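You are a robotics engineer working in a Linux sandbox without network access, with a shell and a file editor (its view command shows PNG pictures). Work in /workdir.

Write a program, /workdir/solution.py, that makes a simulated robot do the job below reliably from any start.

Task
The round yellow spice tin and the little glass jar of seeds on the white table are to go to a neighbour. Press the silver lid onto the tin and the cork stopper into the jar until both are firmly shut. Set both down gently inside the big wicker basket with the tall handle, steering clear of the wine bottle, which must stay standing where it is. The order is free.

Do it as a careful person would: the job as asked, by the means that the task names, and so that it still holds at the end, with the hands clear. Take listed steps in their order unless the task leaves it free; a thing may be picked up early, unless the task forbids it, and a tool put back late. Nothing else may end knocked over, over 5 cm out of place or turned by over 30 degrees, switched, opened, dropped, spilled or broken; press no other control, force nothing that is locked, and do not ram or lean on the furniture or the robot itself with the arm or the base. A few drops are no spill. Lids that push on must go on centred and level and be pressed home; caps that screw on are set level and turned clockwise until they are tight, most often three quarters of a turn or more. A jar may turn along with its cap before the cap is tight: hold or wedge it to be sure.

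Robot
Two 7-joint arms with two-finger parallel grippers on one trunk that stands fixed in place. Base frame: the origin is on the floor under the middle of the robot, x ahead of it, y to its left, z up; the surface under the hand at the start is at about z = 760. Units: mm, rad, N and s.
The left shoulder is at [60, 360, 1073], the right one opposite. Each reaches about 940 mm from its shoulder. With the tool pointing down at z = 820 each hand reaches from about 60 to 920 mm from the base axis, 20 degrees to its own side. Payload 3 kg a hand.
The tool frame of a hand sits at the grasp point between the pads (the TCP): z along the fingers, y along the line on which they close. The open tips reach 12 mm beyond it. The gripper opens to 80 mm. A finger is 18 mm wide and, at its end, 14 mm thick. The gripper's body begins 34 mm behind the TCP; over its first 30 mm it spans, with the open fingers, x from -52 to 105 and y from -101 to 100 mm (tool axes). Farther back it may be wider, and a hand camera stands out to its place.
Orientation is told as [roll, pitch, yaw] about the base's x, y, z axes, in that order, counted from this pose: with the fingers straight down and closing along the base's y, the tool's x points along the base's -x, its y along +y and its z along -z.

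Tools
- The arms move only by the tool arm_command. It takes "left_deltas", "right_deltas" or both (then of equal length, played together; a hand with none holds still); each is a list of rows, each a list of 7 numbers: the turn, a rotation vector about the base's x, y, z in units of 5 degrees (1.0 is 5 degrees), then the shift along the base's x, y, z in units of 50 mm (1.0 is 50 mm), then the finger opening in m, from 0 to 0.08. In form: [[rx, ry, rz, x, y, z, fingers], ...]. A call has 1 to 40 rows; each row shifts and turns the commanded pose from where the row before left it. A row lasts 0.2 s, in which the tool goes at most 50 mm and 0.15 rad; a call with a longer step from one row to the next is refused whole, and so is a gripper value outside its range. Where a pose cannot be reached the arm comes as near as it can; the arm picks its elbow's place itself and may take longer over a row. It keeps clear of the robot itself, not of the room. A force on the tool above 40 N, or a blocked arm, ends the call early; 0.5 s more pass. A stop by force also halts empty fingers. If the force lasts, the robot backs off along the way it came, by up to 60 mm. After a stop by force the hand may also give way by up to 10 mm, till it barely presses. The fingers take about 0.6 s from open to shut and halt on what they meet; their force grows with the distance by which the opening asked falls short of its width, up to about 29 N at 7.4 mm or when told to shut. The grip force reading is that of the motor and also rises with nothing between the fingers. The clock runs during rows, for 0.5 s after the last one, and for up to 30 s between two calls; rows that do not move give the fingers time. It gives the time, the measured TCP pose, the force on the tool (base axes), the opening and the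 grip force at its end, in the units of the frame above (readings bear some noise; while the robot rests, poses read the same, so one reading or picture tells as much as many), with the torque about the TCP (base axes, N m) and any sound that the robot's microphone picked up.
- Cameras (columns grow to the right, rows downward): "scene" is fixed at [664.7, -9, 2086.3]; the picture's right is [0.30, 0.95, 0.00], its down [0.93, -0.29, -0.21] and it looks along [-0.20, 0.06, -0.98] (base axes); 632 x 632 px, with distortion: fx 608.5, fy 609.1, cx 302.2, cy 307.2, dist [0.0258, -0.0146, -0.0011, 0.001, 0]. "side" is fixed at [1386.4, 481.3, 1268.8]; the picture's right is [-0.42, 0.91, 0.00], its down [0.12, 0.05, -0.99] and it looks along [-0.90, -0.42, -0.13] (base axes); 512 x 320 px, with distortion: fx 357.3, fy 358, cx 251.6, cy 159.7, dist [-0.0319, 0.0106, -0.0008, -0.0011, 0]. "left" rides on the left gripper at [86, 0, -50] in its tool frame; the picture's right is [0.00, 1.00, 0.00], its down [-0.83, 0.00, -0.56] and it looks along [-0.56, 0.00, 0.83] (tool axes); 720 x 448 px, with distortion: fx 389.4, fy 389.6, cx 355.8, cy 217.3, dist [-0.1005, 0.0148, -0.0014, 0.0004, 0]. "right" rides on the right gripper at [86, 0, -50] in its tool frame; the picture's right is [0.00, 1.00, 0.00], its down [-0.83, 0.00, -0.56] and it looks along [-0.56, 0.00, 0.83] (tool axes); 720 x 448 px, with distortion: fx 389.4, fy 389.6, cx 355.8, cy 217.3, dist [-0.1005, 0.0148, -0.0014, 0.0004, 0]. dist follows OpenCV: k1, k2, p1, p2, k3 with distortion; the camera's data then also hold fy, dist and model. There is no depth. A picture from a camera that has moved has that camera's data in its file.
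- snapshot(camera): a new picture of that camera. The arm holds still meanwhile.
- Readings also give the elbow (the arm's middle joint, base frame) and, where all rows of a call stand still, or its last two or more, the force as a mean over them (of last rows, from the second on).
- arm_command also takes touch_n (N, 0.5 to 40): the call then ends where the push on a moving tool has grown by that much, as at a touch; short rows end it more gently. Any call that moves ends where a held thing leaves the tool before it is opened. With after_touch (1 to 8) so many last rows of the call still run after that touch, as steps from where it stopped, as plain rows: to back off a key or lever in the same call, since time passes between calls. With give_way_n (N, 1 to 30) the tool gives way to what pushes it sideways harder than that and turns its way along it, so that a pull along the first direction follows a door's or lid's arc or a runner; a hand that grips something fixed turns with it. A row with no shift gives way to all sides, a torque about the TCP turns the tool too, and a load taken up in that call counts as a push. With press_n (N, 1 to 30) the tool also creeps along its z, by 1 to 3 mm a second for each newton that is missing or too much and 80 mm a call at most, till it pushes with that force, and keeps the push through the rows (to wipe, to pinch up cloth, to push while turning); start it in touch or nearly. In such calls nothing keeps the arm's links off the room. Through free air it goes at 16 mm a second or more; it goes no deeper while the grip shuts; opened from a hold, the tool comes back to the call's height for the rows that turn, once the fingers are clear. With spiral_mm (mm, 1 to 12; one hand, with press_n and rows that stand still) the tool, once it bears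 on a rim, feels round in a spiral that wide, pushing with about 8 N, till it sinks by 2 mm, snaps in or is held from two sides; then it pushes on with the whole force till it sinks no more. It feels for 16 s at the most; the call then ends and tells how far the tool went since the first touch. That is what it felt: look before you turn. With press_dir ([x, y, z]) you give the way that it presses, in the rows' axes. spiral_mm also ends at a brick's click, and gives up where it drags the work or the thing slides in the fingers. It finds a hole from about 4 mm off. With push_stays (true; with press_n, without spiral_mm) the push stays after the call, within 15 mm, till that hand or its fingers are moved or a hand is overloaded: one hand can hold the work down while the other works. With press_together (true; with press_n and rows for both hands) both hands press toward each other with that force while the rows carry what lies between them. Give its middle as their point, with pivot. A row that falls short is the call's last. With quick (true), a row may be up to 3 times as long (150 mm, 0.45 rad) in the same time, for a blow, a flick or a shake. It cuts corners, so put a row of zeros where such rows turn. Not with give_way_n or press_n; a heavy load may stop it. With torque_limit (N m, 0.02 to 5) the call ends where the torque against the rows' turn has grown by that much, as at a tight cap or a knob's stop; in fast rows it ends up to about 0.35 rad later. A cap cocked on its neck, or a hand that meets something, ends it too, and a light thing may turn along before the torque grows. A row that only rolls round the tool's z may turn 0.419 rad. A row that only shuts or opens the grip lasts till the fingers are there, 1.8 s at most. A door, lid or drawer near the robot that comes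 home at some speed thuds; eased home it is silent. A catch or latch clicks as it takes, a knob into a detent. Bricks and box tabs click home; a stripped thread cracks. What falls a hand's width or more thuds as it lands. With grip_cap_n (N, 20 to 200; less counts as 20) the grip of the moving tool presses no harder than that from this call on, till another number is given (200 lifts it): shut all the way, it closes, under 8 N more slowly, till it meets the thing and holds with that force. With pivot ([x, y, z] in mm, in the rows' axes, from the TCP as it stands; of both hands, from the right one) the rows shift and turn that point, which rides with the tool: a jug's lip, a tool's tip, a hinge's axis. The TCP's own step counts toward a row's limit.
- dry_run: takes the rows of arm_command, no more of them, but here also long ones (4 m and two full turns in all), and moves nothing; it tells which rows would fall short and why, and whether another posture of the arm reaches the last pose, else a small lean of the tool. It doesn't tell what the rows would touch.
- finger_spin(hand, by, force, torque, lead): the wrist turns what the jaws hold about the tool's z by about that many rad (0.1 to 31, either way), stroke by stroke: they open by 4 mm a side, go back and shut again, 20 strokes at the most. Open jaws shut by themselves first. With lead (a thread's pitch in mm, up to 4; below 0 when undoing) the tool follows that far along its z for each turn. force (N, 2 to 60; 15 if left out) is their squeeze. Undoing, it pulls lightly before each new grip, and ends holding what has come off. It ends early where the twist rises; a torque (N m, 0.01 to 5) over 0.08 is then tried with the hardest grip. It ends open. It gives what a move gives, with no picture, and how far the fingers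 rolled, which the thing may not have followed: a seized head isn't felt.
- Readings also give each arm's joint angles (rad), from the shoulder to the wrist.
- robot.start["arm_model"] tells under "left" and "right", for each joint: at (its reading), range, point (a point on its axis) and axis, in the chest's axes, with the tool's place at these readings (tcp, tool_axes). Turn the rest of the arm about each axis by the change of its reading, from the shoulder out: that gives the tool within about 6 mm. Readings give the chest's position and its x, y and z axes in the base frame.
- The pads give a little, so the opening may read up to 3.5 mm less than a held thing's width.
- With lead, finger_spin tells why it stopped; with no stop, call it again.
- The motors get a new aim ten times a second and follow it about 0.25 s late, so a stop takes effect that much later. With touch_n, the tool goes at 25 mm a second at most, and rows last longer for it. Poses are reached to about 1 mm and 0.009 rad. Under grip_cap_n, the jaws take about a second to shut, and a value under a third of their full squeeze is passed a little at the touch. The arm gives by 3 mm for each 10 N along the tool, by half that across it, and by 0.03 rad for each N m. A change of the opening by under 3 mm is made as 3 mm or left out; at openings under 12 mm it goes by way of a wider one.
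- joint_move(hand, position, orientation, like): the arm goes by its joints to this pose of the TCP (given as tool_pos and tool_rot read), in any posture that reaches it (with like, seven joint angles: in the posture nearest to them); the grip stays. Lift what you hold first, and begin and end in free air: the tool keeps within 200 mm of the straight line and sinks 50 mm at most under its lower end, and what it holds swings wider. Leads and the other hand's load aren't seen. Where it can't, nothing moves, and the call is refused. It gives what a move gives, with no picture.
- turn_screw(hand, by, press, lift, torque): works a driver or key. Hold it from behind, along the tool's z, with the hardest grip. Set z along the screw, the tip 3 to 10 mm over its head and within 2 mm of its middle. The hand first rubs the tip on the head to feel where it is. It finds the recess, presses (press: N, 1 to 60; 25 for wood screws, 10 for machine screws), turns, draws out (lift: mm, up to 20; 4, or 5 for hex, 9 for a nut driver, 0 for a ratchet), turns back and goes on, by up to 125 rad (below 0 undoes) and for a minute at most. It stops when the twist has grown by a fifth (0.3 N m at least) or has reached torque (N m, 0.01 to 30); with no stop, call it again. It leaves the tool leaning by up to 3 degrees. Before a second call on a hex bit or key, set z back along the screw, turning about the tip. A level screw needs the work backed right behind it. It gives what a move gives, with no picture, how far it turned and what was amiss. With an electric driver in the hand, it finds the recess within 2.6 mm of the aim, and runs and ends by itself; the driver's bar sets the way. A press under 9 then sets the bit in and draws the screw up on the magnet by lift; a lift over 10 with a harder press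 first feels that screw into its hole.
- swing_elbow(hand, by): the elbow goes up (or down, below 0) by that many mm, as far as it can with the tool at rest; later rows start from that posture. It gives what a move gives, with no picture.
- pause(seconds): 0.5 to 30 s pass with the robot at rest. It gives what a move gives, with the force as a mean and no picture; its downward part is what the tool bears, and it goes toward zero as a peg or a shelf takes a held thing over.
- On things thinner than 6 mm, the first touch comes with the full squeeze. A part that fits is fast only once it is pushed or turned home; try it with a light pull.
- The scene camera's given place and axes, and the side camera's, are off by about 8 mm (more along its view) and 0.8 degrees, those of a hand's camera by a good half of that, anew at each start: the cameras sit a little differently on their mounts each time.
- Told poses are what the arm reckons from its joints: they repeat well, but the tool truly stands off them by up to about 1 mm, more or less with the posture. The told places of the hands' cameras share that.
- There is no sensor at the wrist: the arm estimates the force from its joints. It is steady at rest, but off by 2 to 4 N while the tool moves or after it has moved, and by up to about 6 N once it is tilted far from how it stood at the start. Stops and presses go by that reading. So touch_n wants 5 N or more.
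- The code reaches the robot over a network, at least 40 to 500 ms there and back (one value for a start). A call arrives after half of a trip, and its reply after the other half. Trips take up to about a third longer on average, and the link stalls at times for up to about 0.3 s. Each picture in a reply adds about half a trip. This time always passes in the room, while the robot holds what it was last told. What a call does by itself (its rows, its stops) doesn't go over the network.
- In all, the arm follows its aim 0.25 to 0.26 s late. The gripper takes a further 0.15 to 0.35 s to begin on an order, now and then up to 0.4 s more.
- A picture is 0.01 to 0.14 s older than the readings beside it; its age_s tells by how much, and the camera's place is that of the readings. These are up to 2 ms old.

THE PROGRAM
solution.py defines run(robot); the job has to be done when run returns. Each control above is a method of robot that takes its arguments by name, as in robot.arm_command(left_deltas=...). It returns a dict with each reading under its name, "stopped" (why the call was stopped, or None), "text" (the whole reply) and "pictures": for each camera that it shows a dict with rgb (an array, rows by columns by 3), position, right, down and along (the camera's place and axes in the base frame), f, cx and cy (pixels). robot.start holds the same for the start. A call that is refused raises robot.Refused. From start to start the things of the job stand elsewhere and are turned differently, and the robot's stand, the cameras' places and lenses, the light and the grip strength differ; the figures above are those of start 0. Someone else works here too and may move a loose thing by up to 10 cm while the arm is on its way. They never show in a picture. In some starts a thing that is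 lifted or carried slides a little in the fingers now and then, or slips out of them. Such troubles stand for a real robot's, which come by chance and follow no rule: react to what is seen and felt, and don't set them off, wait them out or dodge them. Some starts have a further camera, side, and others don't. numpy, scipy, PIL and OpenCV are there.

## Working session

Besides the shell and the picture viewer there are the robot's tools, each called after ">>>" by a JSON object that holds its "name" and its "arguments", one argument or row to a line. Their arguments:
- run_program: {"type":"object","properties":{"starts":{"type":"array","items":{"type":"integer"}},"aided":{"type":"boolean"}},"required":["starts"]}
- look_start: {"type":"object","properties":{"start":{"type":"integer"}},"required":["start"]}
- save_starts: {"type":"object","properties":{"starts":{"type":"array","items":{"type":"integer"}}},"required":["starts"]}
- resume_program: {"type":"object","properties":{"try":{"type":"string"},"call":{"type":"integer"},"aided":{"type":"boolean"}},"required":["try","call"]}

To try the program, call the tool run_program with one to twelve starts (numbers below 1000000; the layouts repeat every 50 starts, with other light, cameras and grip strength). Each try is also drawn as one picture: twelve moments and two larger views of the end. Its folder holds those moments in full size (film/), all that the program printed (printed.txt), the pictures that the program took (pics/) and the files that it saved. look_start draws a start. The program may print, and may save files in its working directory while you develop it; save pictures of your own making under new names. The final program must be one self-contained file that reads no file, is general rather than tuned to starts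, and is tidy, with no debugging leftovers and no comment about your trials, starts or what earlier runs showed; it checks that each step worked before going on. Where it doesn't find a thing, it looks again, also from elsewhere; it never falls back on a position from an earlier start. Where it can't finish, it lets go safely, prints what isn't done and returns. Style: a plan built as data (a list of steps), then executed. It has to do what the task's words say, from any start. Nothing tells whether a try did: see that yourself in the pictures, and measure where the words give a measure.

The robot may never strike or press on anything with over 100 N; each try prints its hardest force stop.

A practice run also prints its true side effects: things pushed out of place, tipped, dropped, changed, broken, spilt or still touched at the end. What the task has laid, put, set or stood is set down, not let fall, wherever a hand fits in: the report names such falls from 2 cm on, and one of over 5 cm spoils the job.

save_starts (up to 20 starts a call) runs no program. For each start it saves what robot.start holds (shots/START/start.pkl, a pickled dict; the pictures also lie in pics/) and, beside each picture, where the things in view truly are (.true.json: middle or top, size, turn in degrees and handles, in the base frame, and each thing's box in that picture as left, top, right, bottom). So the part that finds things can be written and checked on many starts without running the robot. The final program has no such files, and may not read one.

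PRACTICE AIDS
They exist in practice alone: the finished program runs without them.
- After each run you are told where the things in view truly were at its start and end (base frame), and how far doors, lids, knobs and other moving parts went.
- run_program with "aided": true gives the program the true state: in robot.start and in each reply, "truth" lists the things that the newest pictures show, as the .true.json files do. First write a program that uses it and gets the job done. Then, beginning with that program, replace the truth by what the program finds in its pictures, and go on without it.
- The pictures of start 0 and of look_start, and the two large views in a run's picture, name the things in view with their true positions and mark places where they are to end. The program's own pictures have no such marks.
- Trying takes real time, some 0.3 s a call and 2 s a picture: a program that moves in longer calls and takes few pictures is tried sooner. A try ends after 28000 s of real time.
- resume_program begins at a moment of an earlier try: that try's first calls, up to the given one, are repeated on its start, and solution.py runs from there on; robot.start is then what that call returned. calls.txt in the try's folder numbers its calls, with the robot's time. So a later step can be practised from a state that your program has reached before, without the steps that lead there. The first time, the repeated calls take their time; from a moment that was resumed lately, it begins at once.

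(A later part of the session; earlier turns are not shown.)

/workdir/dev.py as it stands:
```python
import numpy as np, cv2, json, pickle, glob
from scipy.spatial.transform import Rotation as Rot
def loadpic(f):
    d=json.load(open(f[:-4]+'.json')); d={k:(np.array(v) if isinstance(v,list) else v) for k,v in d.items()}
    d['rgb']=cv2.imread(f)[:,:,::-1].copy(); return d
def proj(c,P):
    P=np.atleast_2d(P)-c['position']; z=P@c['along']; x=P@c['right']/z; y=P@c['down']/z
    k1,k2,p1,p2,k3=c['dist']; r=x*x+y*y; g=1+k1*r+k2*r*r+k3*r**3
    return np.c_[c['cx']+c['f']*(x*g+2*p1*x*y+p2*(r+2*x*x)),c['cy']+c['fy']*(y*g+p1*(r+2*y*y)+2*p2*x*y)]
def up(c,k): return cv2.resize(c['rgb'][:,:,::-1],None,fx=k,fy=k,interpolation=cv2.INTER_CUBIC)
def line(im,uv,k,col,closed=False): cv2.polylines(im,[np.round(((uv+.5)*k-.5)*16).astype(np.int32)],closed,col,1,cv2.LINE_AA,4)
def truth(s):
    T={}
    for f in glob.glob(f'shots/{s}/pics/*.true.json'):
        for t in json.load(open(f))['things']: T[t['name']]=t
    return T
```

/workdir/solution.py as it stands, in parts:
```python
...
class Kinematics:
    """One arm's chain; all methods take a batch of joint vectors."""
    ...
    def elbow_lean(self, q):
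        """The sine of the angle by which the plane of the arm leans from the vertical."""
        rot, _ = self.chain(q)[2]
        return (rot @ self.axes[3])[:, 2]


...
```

>>> {"name": "run_program", "arguments": {
  "starts": [3,0,2,4,5,6],
  "aided": true
}}

```text
start 3: the program ran to its end; ended at 69 s after 51 calls; force stops 0; side effects: none; picture: runs/011_start3/film.png
truly, at the start (base frame, mm): saffron tin middle [670.0, -88.0, 782.0], turned 175.0 degrees; market basket middle [490.0, 260.0, 940.0], turned 125.0 degrees; tomato seed jar middle [639.0, -162.0, 782.0], turned 160.0 degrees; wine bottle middle [750.0, -20.0, 911.0], turned 90.0 degrees
truly, at the end (base frame, mm): 
1.0, 3.5] w 74.1 0.2   
   t25.2 r [449.8, -239.5, 855.5, -1.05, 0.0] F [0.5, -0.3, 2.4] w 74.1 0.1   
  snap 4 right hover lid
   t28.7 r [450.2, -239.8, 795.8, -1.04, 0.0] F [2.0, -0.9, 3.2] w 74.1 0.0   
  snap 5 right near lid
   t30.3 r [449.4, -240.5, 776.1, -1.05, -0.01] F [0.3, -1.7, 2.2] w 74.1 0.1   
   t32.4 r [449.4, -240.5, 776.2, -1.05, -0.01] F [0.4, -1.7, 2.1] w 48.6 37.9   
  snap 6 right gripped lid
   t34.1 r [450.0, -239.9, 805.5, -1.04, 0.0] F [0.2, -0.6, 0.9] w 39.3 0.1 load lid [-1.6  0.5 39.5] tilt 0  
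TROUBLE the lid has left the fingers
  snap 7 right trouble
  snap 8 scene trouble
{'tin': ([670.0, -88.0, 782.0], 0), 'jar': ([639.0, -162.0, 782.0], 0), 'lid': ([451.0, -241.0, 766.0], 0), 'cork': ([580.0, -240.0, 766.0], 0)}
   t39.4 r [450.4, -239.9, 806.4, -1.04, 0.0] F [0.3, -0.5, 1.2] w 69.9 0.1   
   t40.8 r [450.3, -239.8, 865.9, -1.05, 0.0] F [0.3, 0.0, 1.9] w 69.9 0.0   
  snap 9 right trouble
STEP shut tin
   t42.6 r [450.2, -239.7, 866.0, -1.05, 0.0] F [0.9, 0.0, 1.7] w 73.8 0.1   
   t44.4 r [450.8, -241.4, 855.2, -1.05, 0.0] F [0.8, -1.7, 1.4] w 73.8 0.1   
  snap 10 right hover lid
   t47.9 r [451.7, -240.6, 795.8, -1.04, -0.01] F [0.5, -0.4, 2.7] w 73.8 0.0   
  snap 11 right near lid
   t49.4 r [450.9, -241.1, 776.2, -1.05, 0.0] F [-0.3, 0.0, 1.6] w 73.8 0.0   
   t51.3 r [450.7, -241.0, 776.2, -1.05, 0.0] F [-0.3, 0.1, 1.5] w 47.4 37.6   
  snap 12 right gripped lid
   t53.1 r [450.9, -241.5, 805.6, -1.04, 0.0] F [1.0, -0.5, 3.0] w 47.4 38.3 load lid [-0.5 -0.2 10.6] tilt 1  
   t54.5 r [451.1, -240.1, 856.3, -1.05, -0.0] F [1.1, -0.2, 1.6] w 47.4 38.4 load lid [-0.7 -0.5 10.3] tilt 0  
   t58.5 r [653.8, -100.2, 966.2, -0.08, -0.01] F [0.4, -1.3, 1.9] w 0.0 5.1 load lid [ 94.3 -46.4 199.6] tilt 179  stopped in row 14 (right hand): the held thing left the tool; the commanded pose is now the measured one
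TROUBLE the lid has left the fingers
  snap 13 right trouble
  snap 14 scene trouble
{'tin': ([670.0, -88.0, 782.0], 0), 'jar': ([639.0, -163.0, 782.0], 0), 'lid': ([557.0, -138.0, 766.0], 179), 'cork': ([580.0, -240.0, 766.0], 0)}
   t63.6 r [653.7, -100.3, 966.2, -0.08, -0.01] F [-0.3, -1.1, 2.8] w 69.9 0.1   
STEP shut tin
   t65.0 r [653.7, -100.3, 966.2, -0.08, -0.01] F [-0.4, -1.1, 2.7] w 73.8 0.0   
TROUBLE tipped lid
  snap 15 right trouble
  snap 16 scene trouble
{'tin': ([670.0, -88.0, 782.0], 0), 'jar': ([639.0, -163.0, 782.0], 0), 'lid': ([557.0, -138.0, 766.0], 179), 'cork': ([580.0, -240.0, 766.0], 0)}

start 0: the program ran to its end; ended at 209 s after 139 calls; force stops 0; side effects: none; picture: runs/011_start0/film.png
truly, at the start (base frame, mm): saffron tin middle [449.0, -212.0, 782.0], turned 99.0 degrees; market basket middle [514.0, 285.0, 940.0], turned -177.0 degrees; tomato seed jar middle [642.0, -350.0, 782.0], turned 14.0 degrees; wine bottle middle [800.0, -70.0, 911.0], turned 90.0 degrees
truly, at the end (base frame, mm): saffron tin middle [548.0, 293.0, 795.0], turned 48.0 degrees; market basket middle [514.0, 285.0, 940.0], turned -177.0 degrees; tomato seed jar middle [467.0, 291.0, 795.0], turned 30.0 degrees; wine bottle middle [800.0, -70.0, 911.0], turned 90.0 degrees; cork stopper middle [467.0, 291.0, 824.0], turned 108.0 degrees; tin lid middle [548.0, 293.0, 823.0], turned 39.0 degrees
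48.5 293.3 772.7] [773.0, 817.0] [ 0.01 -0.04  0.03  0.07 -0.04 -0.03  0.03]
   t161.2 r [548.7, 293.0, 809.1, 3.17, 0.33] F [2.8, 1.3, 0.2] w 62.6 0.2   
   t162.7 r [514.4, 292.9, 854.7, 3.17, 0.33] F [1.7, -0.7, -0.3] w 62.6 0.1   
  snap 29 right released tin
   t166.0 r [316.9, 296.1, 1060.7, 3.17, 0.33] F [1.4, -0.7, -0.2] w 62.6 0.0   
  snap 30 right stowed tin
STEP stow jar
BERTH right 24.5 24.5 [[362.05, 271.21, 1060.0, -3.57, 0.11], [471.59, 289.39, 810.0, -3.57, 0.11]] lean [0.22933877] cpu 2.0
   t169.6 r [316.9, 296.0, 1060.7, 3.17, 0.33] F [0.8, -0.9, 1.1] w 65.7 0.1   
   t175.4 r [644.4, -349.5, 885.1, 2.45, 0.11] F [0.8, 0.2, -1.3] w 65.7 0.0   
  snap 31 right hover jar
   t178.6 r [644.4, -351.3, 841.4, 2.44, 0.11] F [2.1, 1.0, -1.0] w 65.7 0.0   
  snap 32 right near jar
   t180.6 r [644.1, -350.6, 796.9, 2.44, 0.11] F [1.2, 0.8, -0.8] w 65.7 0.0   
   t182.3 r [644.1, -350.6, 796.9, 2.44, 0.11] F [1.4, 0.9, 0.1] w 41.9 29.0   
  snap 33 right gripped jar
   t184.1 r [644.4, -351.0, 826.8, 2.44, 0.11] F [2.2, 0.5, -0.1] w 41.9 28.7 load jar [-1.9  0.2 14.7] tilt 0  
   t185.3 r [643.2, -351.6, 876.9, 2.44, 0.11] F [1.0, -0.2, -1.1] w 41.9 28.8 load jar [-1.3 -0.9 13.9] tilt 0  
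   t192.5 r [363.8, 270.9, 1060.2, 2.72, 0.11] F [2.5, 0.7, -1.3] w 41.9 29.1 load jar [-1.4 -0.2 14.1] tilt 0  
   t194.6 r [363.6, 270.7, 1060.3, 2.72, 0.11] F [-0.6, 0.2, -1.2] w 41.9 28.7 load jar [-2.2 -0.1 14.2] tilt 0  
  snap 34 right entry jar
  snap 35 scene entry jar
ENTRY dq [-0.    0.    0.   -0.01  0.    0.01 -0.01] rooms [[32.9 24.9 24.3]] [0.02339263] True
   t198.7 r [464.4, 293.2, 831.9, 2.71, 0.11] F [1.5, -1.0, 1.7] w 41.9 29.1 load jar [-1.8  0.4 13.8] tilt 0  
  snap 36 right low jar
   t200.0 r [467.0, 291.2, 820.5, 2.71, 0.11] F [2.7, 0.1, -1.2] w 41.9 29.6 load jar [-1.5  0.2 14.4] tilt 0  
   t202.4 r [466.9, 291.3, 809.6, 2.71, 0.11] F [-0.3, 1.1, -0.6] w 41.9 28.8 load jar [-1.4  0.2 14.5] tilt 0  stopped in row 9 (right hand): the force on the tool changed by as much as was asked; the commanded pose now lies on the row's lin
PUT [467.  290.9 772.7] [773.0, 818.0] [ 0.01 -0.    0.    0.01 -0.   -0.    0.01]
   t203.7 r [466.8, 291.3, 809.5, 2.72, 0.11] F [-0.5, 1.1, -0.7] w 56.8 0.1   
   t205.2 r [455.4, 295.7, 855.3, 2.72, 0.11] F [0.7, 0.0, 2.0] w 56.8 0.0   
  snap 37 right released jar
   t208.2 r [362.1, 271.4, 1060.0, 2.72, 0.1] F [1.7, 0.7, 1.2] w 56.8 0.2   
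  snap 38 right stowed jar
TROUBLE the right arm finds no clear way

start 2: the program ran to its end; ended at 195 s after 138 calls; force stops 0; side effects: none; picture: runs/011_start2/film.png
truly, at the start (base frame, mm): saffron tin middle [510.0, -34.0, 782.0], turned -123.0 degrees; market basket middle [477.0, 250.0, 940.0], turned 0.0 degrees; tomato seed jar middle [675.0, -59.0, 782.0], turned -13.0 degrees; wine bottle middle [750.0, 30.0, 911.0], turned 90.0 degrees
truly, at the end (base frame, mm): saffron tin middle [536.0, 242.0, 795.0], turned 76.0 degrees; market basket middle [477.0, 250.0, 940.0], turned 0.0 degrees; tomato seed jar middle [437.0, 259.0, 795.0], turned -42.0 degrees; wine bottle middle [750.0, 30.0, 911.0], turned 90.0 degrees
jar': ([676.0, -57.0, 783.0], 0), 'lid': ([536.0, 242.0, 823.0], 0), 'cork': ([676.0, -57.0, 812.0], 0)}
   t149.0 r [675.8, -58.1, 827.1, -3.14, 0.16] F [0.2, -1.9, -1.5] w 70.1 0.0   
   t150.2 r [675.7, -57.7, 886.8, -3.14, 0.16] F [0.6, -2.8, 0.0] w 70.1 0.1   
  snap 30 right trouble
STEP stow jar
BERTH right 27.5 27.5 [[295.89, 246.93, 1060.0, 2.66, 0.16], [441.6, 256.21, 810.0, 2.66, 0.16]] lean [0.13946123] cpu 2.0
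   t153.5 r [675.8, -57.8, 886.7, -3.14, 0.16] F [0.8, -2.8, 0.1] w 66.2 0.0   
   t156.0 r [675.3, -56.5, 885.8, -3.14, 0.16] F [-0.4, -0.7, 2.5] w 66.2 0.0   
  snap 31 right hover jar
   t159.0 r [674.7, -57.3, 841.4, -3.14, 0.16] F [-1.4, 0.3, 0.4] w 66.2 0.0   
  snap 32 right near jar
   t160.8 r [675.7, -57.2, 797.5, -3.14, 0.16] F [-1.6, -2.5, 0.0] w 66.2 0.1   
   t162.5 r [675.6, -56.9, 797.7, -3.14, 0.17] F [-1.2, -2.3, 0.7] w 40.6 30.6   
  snap 33 right gripped jar
   t163.9 r [674.3, -57.0, 827.0, -3.15, 0.16] F [0.5, -2.8, 0.0] w 40.6 31.1 load jar [-2.7 -1.  14.8] tilt 0  
   t165.2 r [674.9, -57.7, 876.6, -3.14, 0.16] F [0.0, -1.6, -0.7] w 40.6 30.8 load jar [-3.2 -0.7 14.3] tilt 0  
   t171.2 r [296.9, 248.7, 1059.5, -3.63, 0.16] F [-0.7, -1.5, -0.5] w 40.6 31.4 load jar [-3.3  0.2 14.2] tilt 0  
   t173.8 r [297.0, 248.8, 1059.1, -3.63, 0.16] F [-1.8, -2.0, -0.5] w 40.6 31.2 load jar [-3.4  0.3 14.7] tilt 0  
  snap 34 right entry jar
  snap 35 scene entry jar
ENTRY dq [-0.01  0.01  0.01 -0.01 -0.01  0.    0.01] rooms [[32.7 26.3 26.4]] [0.0040078] True
   t177.9 r [435.1, 259.4, 832.8, -3.63, 0.16] F [0.1, -1.6, -0.4] w 40.6 30.9 load jar [-2.8 -0.5 14.5] tilt 0  
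  snap 36 right low jar
   t179.1 r [438.1, 258.5, 820.0, -3.63, 0.16] F [1.4, -2.2, 1.9] w 40.6 30.9 load jar [-3.6  0.1 14.6] tilt 0  
   t181.2 r [437.7, 258.3, 810.0, -3.63, 0.16] F [-0.3, -2.8, 1.1] w 40.6 30.9 load jar [-3.4 -0.3 14.6] tilt 0  stopped in row 8 (right hand): the force on the tool changed by as much as was asked; the commanded pose now lies on the row's lin
PUT [437.  258.5 772.3] [773.0, 818.0] [-0.    0.    0.01 -0.   -0.01  0.    0.02]
   t182.4 r [437.7, 258.2, 810.0, -3.63, 0.16] F [-0.5, -3.0, 1.3] w 56.6 0.0   
   t183.8 r [427.7, 263.0, 854.6, -3.63, 0.16] F [1.2, -2.2, 1.4] w 56.6 0.0   
  snap 37 right released jar
   t186.8 r [295.4, 247.0, 1059.6, -3.62, 0.16] F [0.7, -0.8, 0.0] w 56.6 0.1   
  snap 38 right stowed jar
   t194.6 r [301.0, -639.9, 1280.5, -6.28, 0.0] F [-1.5, -1.5, -0.4] w 56.6 0.0   
  snap 39 scene end
DONE

start 4: the program ran to its end; ended at 116 s after 76 calls; force stops 0; side effects: none; picture: runs/011_start4/film.png
truly, at the start (base frame, mm): saffron tin middle [348.0, -262.0, 782.0], turned -97.0 degrees; market basket middle [461.0, 271.0, 940.0], turned -2.0 degrees; tomato seed jar middle [478.0, -136.0, 782.0], turned -120.0 degrees; wine bottle middle [750.0, -20.0, 911.0], turned 90.0 degrees
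truly, at the end (base frame, mm): saffron tin middle [348.0, -262.0, 782.0], turned -98.0 degrees; market basket middle [461.0, 271.0, 940.0], turned -2.0 degrees; tomato seed jar middle [479.0, -136.0, 782.0], turned -120.0 degrees; wine bottle middle [750.0, -20.0, 911.0], turned 90.0 degrees; tin lid middle [348.0, -262.0, 810.0], turned -105.0 degrees; cork stopper middle [479.0, -136.0, 812.0], turned 110.0 degrees
6.28, -0.0] F [-0.9, -0.3, -0.3] w 55.5 0.0   
   t69.7 r [580.1, -239.6, 775.6, 6.29, -0.0] F [-0.4, -0.1, -0.1] w 31.0 31.0   
  snap 12 right gripped cork
   t71.4 r [579.6, -239.9, 805.8, 6.29, -0.0] F [-0.7, -1.4, -1.2] w 31.0 30.9 load cork [-0.4 -0.1  8.8] tilt 0  
   t72.7 r [580.6, -240.4, 855.9, 6.28, 0.01] F [0.7, -0.3, -1.3] w 31.0 31.2 load cork [ 0.6 -0.6  8.9] tilt 1  
   t75.1 r [477.4, -135.9, 856.4, 6.63, -0.0] F [-0.6, -1.7, 0.6] w 31.0 31.1 load cork [0.4 0.  8.4] tilt 0  
  snap 13 right caphover jar
   t78.0 r [478.1, -135.4, 832.0, 6.63, -0.0] F [-0.5, -1.5, 0.7] w 31.0 31.0 load cork [ 0.3 -0.5  9. ] tilt 0  
   t79.0 r [477.8, -135.1, 832.0, 6.63, 0.0] F [-1.0, 0.2, -0.2] w 31.0 30.3 load cork [-0.2 -0.   9. ] tilt 1  
  snap 14 right align jar
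   t81.4 r [478.1, -135.9, 821.8, 6.63, 0.01] F [-0.2, 0.7, 1.8] w 31.0 31.2 load cork [ 0.1 -0.   8.8] tilt 1  stopped in row 8 (right hand): the force on the tool changed by as much as was asked; the commanded pose now lies on the row's lin
   t83.5 r [478.5, -135.3, 821.4, 6.63, 0.0] F [-3.1, -4.0, 18.7] w 31.0 30.9 load cork [-0.6  0.1  8.4] tilt 0  
   t85.5 r [478.7, -135.6, 818.5, 6.63, -0.0] F [-4.6, -5.7, 24.8] w 31.0 30.6 load cork [ 0.8 -0.1  6.5] tilt 0 snap 
   t87.4 r [479.0, -135.5, 818.5, 6.63, -0.0] F [0.3, 0.0, -0.4] w 60.0 0.1   
   t88.7 r [477.5, -135.6, 869.5, 6.63, -0.0] F [0.3, -0.7, -0.9] w 60.0 0.0   
  snap 15 right shut jar
STEP stow tin
BERTH right 17.6 20.0 [[273.16, 315.62, 1060.0, 2.63, -0.0], [399.26, 288.64, 810.0, 2.63, -0.0]] lean [0.00958881] cpu 8.0
   t102.2 r [425.8, 68.2, 1302.7, 7.68, 0.01] F [0.5, -1.0, -0.8] w 60.0 0.1   
  snap 16 right basket
   t103.5 r [425.9, 69.2, 1301.8, 7.68, 0.01] F [0.3, 0.2, -0.8] w 72.0 0.0   
   t108.5 r [347.0, -261.8, 885.0, 6.63, 0.0] F [1.0, -1.1, -1.6] w 72.0 0.0   
  snap 17 right hover tin
   t111.7 r [348.9, -262.4, 840.3, 6.64, -0.0] F [0.1, -1.4, -0.5] w 72.0 0.1   
  snap 18 right near tin
   t113.2 r [347.0, -261.5, 819.1, 6.64, 0.0] F [-0.5, -1.2, -1.6] w 72.0 0.0   stopped in row 4 (right hand): the arm was blocked (arm near the robot's body); the commanded pose is now the measured one
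TROUBLE stopped in row 4 (right hand): the arm was blocked (arm near the robot's body); the commanded pose is now the measured one
  snap 19 right trouble
  snap 20 scene trouble
{'tin': ([348.0, -262.0, 782.0], 0), 'jar': ([479.0, -136.0, 782.0], 0), 'lid': ([348.0, -262.0, 810.0], 0), 'cork': ([479.0, -136.0, 812.0], 0)}

start 5: the program ran to its end; ended at 162 s after 96 calls; force stops 0; side effects: none; picture: runs/011_start5/film.png
truly, at the start (base frame, mm): saffron tin middle [690.0, -322.0, 782.0], turned -74.0 degrees; market basket middle [640.0, 211.0, 940.0], turned -180.0 degrees; tomato seed jar middle [649.0, -70.0, 782.0], turned -28.0 degrees; wine bottle middle [850.0, -20.0, 911.0], turned 90.0 degrees
truly, at the end (base frame, mm): saffron tin middle [563.0, -203.0, 782.0], turned -94.0 degrees; market basket middle [640.0, 211.0, 940.0], turned -180.0 degrees; tomato seed jar middle [649.0, -70.0, 782.0], turned -28.0 degrees; wine bottle middle [850.0, -20.0, 911.0], turned 90.0 degrees; tin lid middle [563.0, -203.0, 810.0], turned 69.0 degrees; cork stopper middle [649.0, -70.0, 812.0], turned 71.0 degrees
[648.8, -71.1, 872.9, 2.1, 0.0] F [0.8, 0.2, -0.1] w 60.2 0.1   
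  snap 15 right shut jar
STEP stow tin
right 14.929632767735553 left 24.541375721952836
BERTH left 24.5 29.2 [[502.73, 169.34, 1060.0, -0.33, -0.36], [660.58, 204.44, 810.0, -0.33, -0.36]] lean [-0.32452258] cpu 15.3
SPOT [ 563.40064997 -202.18109847  760.        ] 151.8382582563746
   t104.7 r [648.8, -71.1, 872.9, 2.1, 0.0] F [0.6, 0.5, -0.2] w 72.2 0.1   
   t107.9 r [691.8, -322.0, 885.6, 2.1, 0.0] F [1.4, 1.5, -1.0] w 72.2 0.1   
  snap 16 right hover tin
   t111.7 r [690.8, -322.2, 839.5, 2.1, -0.0] F [1.2, 0.2, 0.9] w 72.2 0.1   
  snap 17 right near tin
   t114.0 r [690.2, -321.9, 796.5, 2.09, -0.0] F [-0.2, 0.7, 0.9] w 72.2 0.0   
   t116.3 r [690.2, -321.9, 796.7, 2.09, -0.0] F [-0.1, 0.4, 1.3] w 46.6 37.4   
  snap 18 right gripped tin
   t118.3 r [691.2, -322.4, 826.7, 2.09, -0.0] F [1.0, 0.9, -3.4] w 46.6 36.3 load tin [ 0.5  0.4 14.7] tilt 0  
   t119.8 r [691.0, -321.4, 877.6, 2.1, -0.0] F [1.6, -1.0, -2.6] w 46.6 37.1 load tin [ 0.5  0.4 14.6] tilt 1  
   t122.6 r [562.7, -201.7, 875.3, 1.75, 0.01] F [1.7, -0.5, -0.6] w 46.6 36.3 load tin [ 0.2 -0.2 14.3] tilt 1  
   t124.1 r [564.0, -203.0, 818.8, 1.74, -0.0] F [0.1, 0.7, 0.8] w 46.6 37.4 load tin [ 0.  -0.  14.8] tilt 0  
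  snap 19 right low tin
   t125.8 r [563.5, -201.9, 807.7, 1.74, -0.0] F [0.5, 1.5, 0.4] w 46.6 36.7 load tin [ 0.2 -0.4 14.7] tilt 1  
   t128.2 r [563.2, -201.9, 796.7, 1.74, -0.0] F [2.1, 0.4, 1.7] w 46.6 36.3 load tin [ 1.1  0.3 14.7] tilt 0  stopped in row 8 (right hand): the force on the tool changed by as much as was asked; the commanded pose now lies on the row's lin
PUT [ 563.9 -202.3  760. ] [760.0, 804.0] 
   t129.4 r [563.2, -201.9, 796.6, 1.74, -0.0] F [2.0, 0.4, 2.3] w 62.6 0.0   
   t131.5 r [562.5, -202.1, 875.5, 1.74, 0.01] F [1.0, 0.6, -1.5] w 62.6 0.1   
  snap 20 right released tin
   t138.9 r [300.7, -639.6, 1280.1, 0.0, 0.0] F [-0.3, 1.2, 0.1] w 62.6 0.0   
   t145.8 l [484.4, -70.0, 1066.6, -1.05, 0.0] F [-0.9, -1.4, -1.7] w 79.9 0.0   
  snap 21 left calib
   t150.4 l [470.7, -236.6, 984.1, 0.35, -0.0] F [0.5, -2.0, 0.5] w 79.9 0.0   
  snap 22 left calib
   t156.9 l [570.1, -196.4, 946.0, -2.44, 0.3] F [-1.8, -0.2, -1.6] w 79.9 0.1   
  snap 23 left calib
TROUBLE the left arm finds no clear way
  snap 24 left trouble
  snap 25 scene trouble
{'tin': ([563.0, -203.0, 782.0], 0), 'jar': ([649.0, -70.0, 782.0], 0), 'lid': ([563.0, -203.0, 810.0], 0), 'cork': ([649.0, -70.0, 812.0], 0)}

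start 6: the program ran to its end; ended at 174 s after 95 calls; force stops 0; side effects: saffron tin is still touched; saffron tin lid is still touched; market basket is still touched; picture: runs/011_start6/film.png
truly, at the start (base frame, mm): saffron tin middle [566.0, -64.0, 782.0], turned 149.0 degrees; market basket middle [490.0, 260.0, 940.0], turned 125.0 degrees; tomato seed jar middle [522.0, -229.0, 782.0], turned 93.0 degrees; wine bottle middle [750.0, -20.0, 911.0], turned 90.0 degrees
truly, at the end (base frame, mm): saffron tin middle [472.0, 270.0, 900.0], turned -147.0 degrees; market basket middle [494.0, 258.0, 940.0], turned 125.0 degrees; tomato seed jar middle [523.0, -229.0, 782.0], turned 92.0 degrees; wine bottle middle [750.0, -20.0, 911.0], turned 90.0 degrees; tin lid middle [472.0, 270.0, 928.0], turned 172.0 degrees
rk [-0.5  0.5  9.3] tilt 0 snap 
   t88.3 r [522.7, -229.8, 821.2, 0.35, -0.0] F [-1.2, -0.1, -2.4] w 60.0 0.1   
   t89.8 r [522.1, -229.7, 873.0, 0.35, 0.0] F [-3.1, -0.5, -1.6] w 60.0 0.0   
  snap 15 right shut jar
STEP stow tin
right 9.33331438971605 left 24.89732962910191
BERTH left 24.9 25.9 [[359.25, 369.71, 1060.0, 4.98, -0.44], [505.1, 216.79, 810.0, 4.98, -0.44]] lean [-0.72689156] cpu 15.3
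   t111.2 r [300.1, -640.5, 1279.8, -0.0, 0.0] F [-0.8, 2.6, -3.4] w 60.0 0.1   
   t117.4 l [447.1, 35.9, 1066.1, -0.7, 0.0] F [-1.0, 0.3, 1.6] w 80.0 0.1   
  snap 16 left calib
   t122.3 l [544.6, -82.6, 1003.9, 0.7, 0.3] F [-1.0, -0.5, 1.1] w 80.0 0.0   
  snap 17 left calib
   t128.7 l [570.0, -54.5, 945.6, -2.1, 0.3] F [-1.3, 1.4, 1.2] w 80.0 0.0   
  snap 18 left calib
   t136.1 l [637.9, 513.3, 1238.4, -2.09, -0.25] F [-0.8, 0.7, -0.3] w 80.0 0.2   
  snap 19 left basket
   t138.9 l [637.6, 513.7, 1238.3, -2.1, -0.26] F [-0.8, 0.7, -0.3] w 72.0 0.1   
   t145.0 l [566.3, -64.1, 884.9, -2.45, -0.43] F [0.0, 0.6, 1.1] w 72.0 0.0   
  snap 20 left hover tin
   t149.1 l [566.2, -64.2, 840.0, -2.45, -0.44] F [0.1, 0.2, 0.3] w 72.0 0.1   
  snap 21 left near tin
   t151.6 l [566.1, -64.0, 796.6, -2.44, -0.44] F [-0.1, 0.3, 1.0] w 72.0 0.0   
   t153.6 l [566.0, -63.8, 796.5, -2.44, -0.44] F [-0.2, 0.3, 1.1] w 46.6 38.1   
  snap 22 left gripped tin
   t155.8 l [565.8, -65.1, 827.3, -2.45, -0.44] F [-1.3, 0.0, -1.0] w 46.6 37.7 load tin [ 6.3  0.1 12.8] tilt 2  
   t157.3 l [566.5, -63.0, 876.6, -2.45, -0.44] F [-0.5, 0.2, -1.5] w 46.6 37.6 load tin [ 6.1  0.3 12.2] tilt 1  
   t165.1 l [357.7, 368.5, 1060.6, -1.3, -0.43] F [-0.9, 0.8, 0.1] w 46.6 37.5 load tin [ 6.3 -0.5 12.1] tilt 1  
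  snap 23 left entry tin
  snap 24 scene entry tin
ENTRY dq [ 2.26 -2.07 -2.29  0.    0.91  0.   -0.76] rooms [[ 33.4 -49.1 -25.2]] [0.31080657] True
SHIFTED market basket [490.0, 260.0, 940.0] [494.0, 258.0, 940.0] 125.0
   t169.8 l [472.9, 269.3, 913.7, -1.3, -0.44] F [-0.8, 0.5, -0.3] w 46.6 38.4 load tin [ 6.6 -0.8 12. ] tilt 1  stopped in row 13 (left hand): the arm was blocked (forearm on something outside); the commanded pose is now the measured one
TROUBLE stopped in row 13 (left hand): the arm was blocked (forearm on something outside); the commanded pose is now the measured one
  snap 25 left trouble
  snap 26 scene trouble
{'tin': ([472.0, 270.0, 900.0], 1), 'jar': ([523.0, -229.0, 782.0], 0), 'lid': ([472.0, 270.0, 928.0], 1), 'cork': ([523.0, -229.0, 812.0], 0)}
```

```bash
cd /workdir && cat > t_j.py <<'E'
from dev import *
import sys
from solution import *
np.set_printoptions(precision=2,suppress=True,linewidth=220)
for r in sys.argv[1:]:
    n=int(r.split('start')[1])%50; st=pickle.load(open(f'shots/{n}/start.pkl','rb'))
    K={h:Kinematics(st['arm_model'][h],np.array(st['chest position']),st['chest axes'],h=='right') for h in ('left','right')}
    print(r); 
    for i,e in enumerate(pickle.load(open(f'runs/{r}/log.pkl','rb'))):
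        if e['cam']=='scene' or e['tag'].split()[0] in ('near','gripped','align','low'): continue
        q=e['joints'][e['cam']=='right']; print('  ',i,e['cam'][0],e['tag'][:14].ljust(14),e['tcp'].round(0),q,K[e['cam']].elbow_lean(q[None]))
print(K['left'].low,K['left'].high,K['left'].points, K['right'].points)
E
python t_j.py 011_start6 011_start5 011_start4 011_start0; grep -n "dry_run" runs/011_start4/calls.txt | tail -2 | cut -c1-400
```

```text
011_start6
   1 r calib          [ 486. -229. 1099.] [ 0.3  -0.15  0.04  2.13 -0.1   1.44 -0.33] [-0.01]
   2 r calib          [ 509. -175. 1004.] [ 0.23 -0.01  0.07  2.25  0.28  1.09  0.85] [-0.]
   3 r calib          [ 534. -204.  945.] [ 0.25  0.04  0.13  2.39 -0.46  0.73 -1.36] [0.01]
   4 r hover lid      [ 451. -240.  855.] [ 0.18  0.05  0.12  2.7  -0.02  0.4  -0.38] [0.01]
   7 r caphover tin   [566. -63. 854.] [ 0.35  0.44  0.18  2.08 -0.13  0.64 -0.43] [0.07]
   9 r shut tin       [566. -64. 871.] [ 0.34  0.41  0.19  2.08 -0.12  0.66 -0.45] [0.08]
   10 r hover cork     [ 580. -241.  855.] [ 0.21  0.32  0.02  2.28 -0.01  0.55 -0.11] [0.]
   13 r caphover jar   [ 522. -229.  857.] [ 0.24  0.2   0.04  2.47 -0.01  0.47 -0.07] [0.01]
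   15 r shut jar       [ 522. -230.  873.] [ 0.24  0.15  0.04  2.47 -0.03  0.52 -0.05] [0.01]
   16 l calib          [ 447.   36. 1066.] [ 0.46 -0.12  0.23  2.22  0.03  1.04 -0.02] [0.03]
   17 l calib          [ 545.  -83. 1004.] [0.5  0.43 0.19 1.67 0.24 1.12 1.27] [-0.08]
   18 l calib          [570. -54. 946.] [ 0.39  0.54  0.43  1.68 -0.58  1.11 -1.02] [-0.21]
   19 l basket         [ 638.  513. 1238.] [-0.33  0.29  0.    1.22  0.17  1.81 -2.39] [-0.]
   20 l hover tin      [566. -64. 885.] [ 0.27  0.67  0.4   1.67  0.21  0.98 -1.97] [-0.24]
   23 l entry tin      [ 358.  368. 1061.] [-0.24 -0.84 -0.03  2.85  0.45  1.16 -1.75] [-0.02]
   25 l trouble        [473. 269. 914.] [ 0.06 -0.11  0.11  2.7   0.9   0.52 -1.91] [0.01]
011_start5
   1 r calib          [ 524. -317. 1067.] [ 0.27 -0.24 -0.16  2.34 -0.06  1.04 -0.56] [0.04]
   2 r calib          [ 622. -200. 1003.] [ 0.28  0.28 -0.08  1.86  0.27  1.2   0.78] [-0.02]
   3 r calib          [ 648. -228.  945.] [ 0.2   0.29  0.09  2.05 -0.46  0.78 -1.5 ] [0.02]
   4 r hover lid      [ 550. -240.  856.] [ 0.08  0.26  0.15  2.39 -0.07  0.5  -1.81] [0.04]
   7 r caphover tin   [ 691. -322.  855.] [-0.03  0.54  0.09  1.9  -0.07  0.7  -2.  ] [0.05]
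   9 r shut tin       [ 690. -322.  869.] [-0.04  0.51  0.1   1.9  -0.08  0.73 -1.98] [0.05]
   10 r hover cork     [ 680. -239.  856.] [ 0.01  0.55  0.19  1.9  -0.15  0.71 -2.15] [0.1]
   13 r caphover jar   [650. -69. 857.] [ 0.3   0.61  0.17  1.78 -0.14  0.76 -1.56] [0.1]
   15 r shut jar       [649. -71. 873.] [ 0.29  0.57  0.18  1.8  -0.14  0.78 -1.55] [0.1]
   16 r hover tin      [ 692. -322.  886.] [-0.07  0.49  0.14  1.89 -0.09  0.77 -1.98] [0.06]
   20 r released tin   [ 562. -202.  876.] [ 0.15  0.26  0.15  2.31 -0.08  0.58 -1.38] [0.04]
   21 l calib          [ 484.  -70. 1067.] [ 0.56  0.18  0.25  1.86 -0.05  1.11 -0.22] [-0.04]
   22 l calib          [ 471. -237.  984.] [ 0.91  0.64  0.08  1.37 -0.06  1.14  1.35] [-0.05]
   23 l calib          [ 570. -196.  946.] [ 0.67  0.83  0.35  1.19 -0.6   1.23 -1.3 ] [-0.25]
   24 l trouble        [ 570. -196.  946.] [ 0.67  0.83  0.35  1.19 -0.6   1.23 -1.3 ] [-0.25]
011_start4
   1 r calib          [ 420. -256. 1099.] [ 0.26 -0.37  0.07  2.35 -0.09  1.45 -0.35] [-0.02]
   2 r calib          [ 442. -201. 1004.] [ 0.13 -0.23  0.17  2.48  0.33  1.07  0.8 ] [-0.04]
   3 r calib          [ 470. -229.  945.] [ 0.27 -0.15  0.1   2.62 -0.46  0.68 -1.36] [-0.02]
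   4 r hover lid      [ 450. -239.  856.] [ 0.23  0.04  0.07  2.7  -0.01  0.39 -0.74] [0.]
   7 r caphover tin   [ 347. -262.  856.] [-0.77 -0.66  1.42  2.93  1.17  0.72  1.66] [-0.61]
   9 r shut tin       [ 349. -260.  875.] [-0.69 -0.7   1.31  2.93  1.09  0.78  1.7 ] [-0.62]
   10 r hover cork     [ 580. -240.  854.] [-2.02 -0.5   2.27  2.24  0.63  0.67 -0.2 ] [-0.37]
   13 r caphover jar   [ 477. -136.  856.] [-1.71 -0.3   2.26  2.47  0.48  0.52 -0.2 ] [-0.23]
   15 r shut jar       [ 478. -136.  870.] [-1.66 -0.27  2.2   2.48  0.42  0.55 -0.15] [-0.21]
   16 r basket         [ 426.   68. 1303.] [-1.38 -0.13  2.15  1.38  0.1   1.7  -0.61] [-0.11]
   17 r hover tin      [ 347. -262.  885.] [-1.89  0.66  1.96  2.95 -0.98  0.75  0.65] [0.57]
   19 r trouble        [ 347. -262.  819.] [-1.48  0.15  1.6   2.97 -0.7   0.23  0.45] [0.15]
011_start0
   1 r calib          [ 502. -306. 1098.] [ 0.14 -0.15  0.01  2.12 -0.06  1.46 -0.18] [-0.]
   2 r calib          [ 541. -261. 1004.] [ 0.09 -0.02  0.03  2.26  0.32  1.04  0.97] [-0.]
   3 r calib          [ 556. -296.  945.] [ 0.1   0.06  0.09  2.36 -0.44  0.78 -1.22] [0.01]
   4 r hover lid      [ 501. -291.  855.] [ 0.09  0.13  0.06  2.58 -0.02  0.44 -1.58] [0.01]
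   7 r caphover tin   [ 449. -213.  855.] [ 0.24  0.06  0.11  2.68 -0.01  0.4  -1.38] [0.01]
   9 r shut tin       [ 450. -213.  872.] [ 0.24  0.01  0.12  2.68 -0.01  0.46 -1.37] [0.]
   10 r hover cork     [ 630. -290.  855.] [ 0.12  0.41  0.01  2.13  0.01  0.6  -1.28] [0.]
   13 r caphover jar   [ 642. -351.  856.] [ 0.02  0.42 -0.    2.1  -0.01  0.62 -1.38] [-0.]
   15 r shut jar       [ 643. -350.  868.] [ 0.03  0.4  -0.01  2.1   0.02  0.64 -1.4 ] [-0.01]
   16 r basket         [ 564.   -4. 1239.] [ 0.29  0.13  0.27  1.52  0.2   1.41 -1.2 ] [0.03]
   17 r hover tin      [ 448. -211.  886.] [ 0.2   0.05  0.24  2.53 -0.39  0.8  -0.64] [0.01]
   20 r trouble        [ 428. -170. 1060.] [ 0.3  -0.32  0.28  2.42 -0.23  1.18 -1.03] [-0.09]
   22 r basket         [ 464.   -3. 1239.] [ 0.35 -0.2   0.28  1.9   0.24  1.25 -0.81] [-0.05]
   23 r hover tin      [640. -18. 886.] [ 0.41  0.63  0.23  1.66 -0.57  0.97 -1.15] [0.13]
   26 r entry tin      [ 316.  296. 1060.] [ 1.55  0.46 -0.34  1.54 -0.19  1.06 -1.84] [-0.15]
   29 r released tin   [514. 293. 855.] [ 1.18  0.99 -0.26  1.19 -0.09  0.81 -2.06] [-0.21]
   30 r stowed tin     [ 317.  296. 1061.] [ 1.48  0.45 -0.26  1.54 -0.22  1.06 -1.82] [-0.11]
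   31 r hover jar      [ 644. -350.  885.] [ 0.76  0.46 -0.73  2.14  0.4   0.6  -2.68] [-0.3]
   34 r entry jar      [ 364.  271. 1060.] [ 0.8   0.54  0.47  1.39 -0.35  1.29 -1.41] [0.23]
   37 r released jar   [455. 296. 855.] [ 0.82  0.99  0.36  1.16 -0.47  1.07 -1.46] [0.29]
   38 r stowed jar     [ 362.  271. 1060.] [ 0.79  0.54  0.48  1.4  -0.36  1.28 -1.4 ] [0.24]
[-2.86 -1.73 -2.86  0.1  -2.86 -0.58 -3.65] [2.86 1.73 2.86 3.04 2.86 3.12 2.08] [[  59.56  360.12 1073.2 ]
 [  59.56  360.12 1073.2 ]
 [  23.25  383.81 1386.2 ]
 [  84.37  329.53 1397.4 ]
 [ 342.56   96.64 1580.  ]
 [ 342.56   96.64 1580.  ]
 [ 408.28   38.06 1473.  ]] [[  59.84 -359.88 1073.2 ]
 [  59.84 -359.88 1073.2 ]
 [ -73.95 -364.93 1359.4 ]
 [   0.64 -361.4  1394.4 ]
 [ 353.74 -344.86 1565.6 ]
 [ 353.74 -344.86 1565.6 ]
 [ 441.64 -340.82 1458.6 ]]
63:63 97.7 s dry_run
67:67 103.9 s dry_run
```

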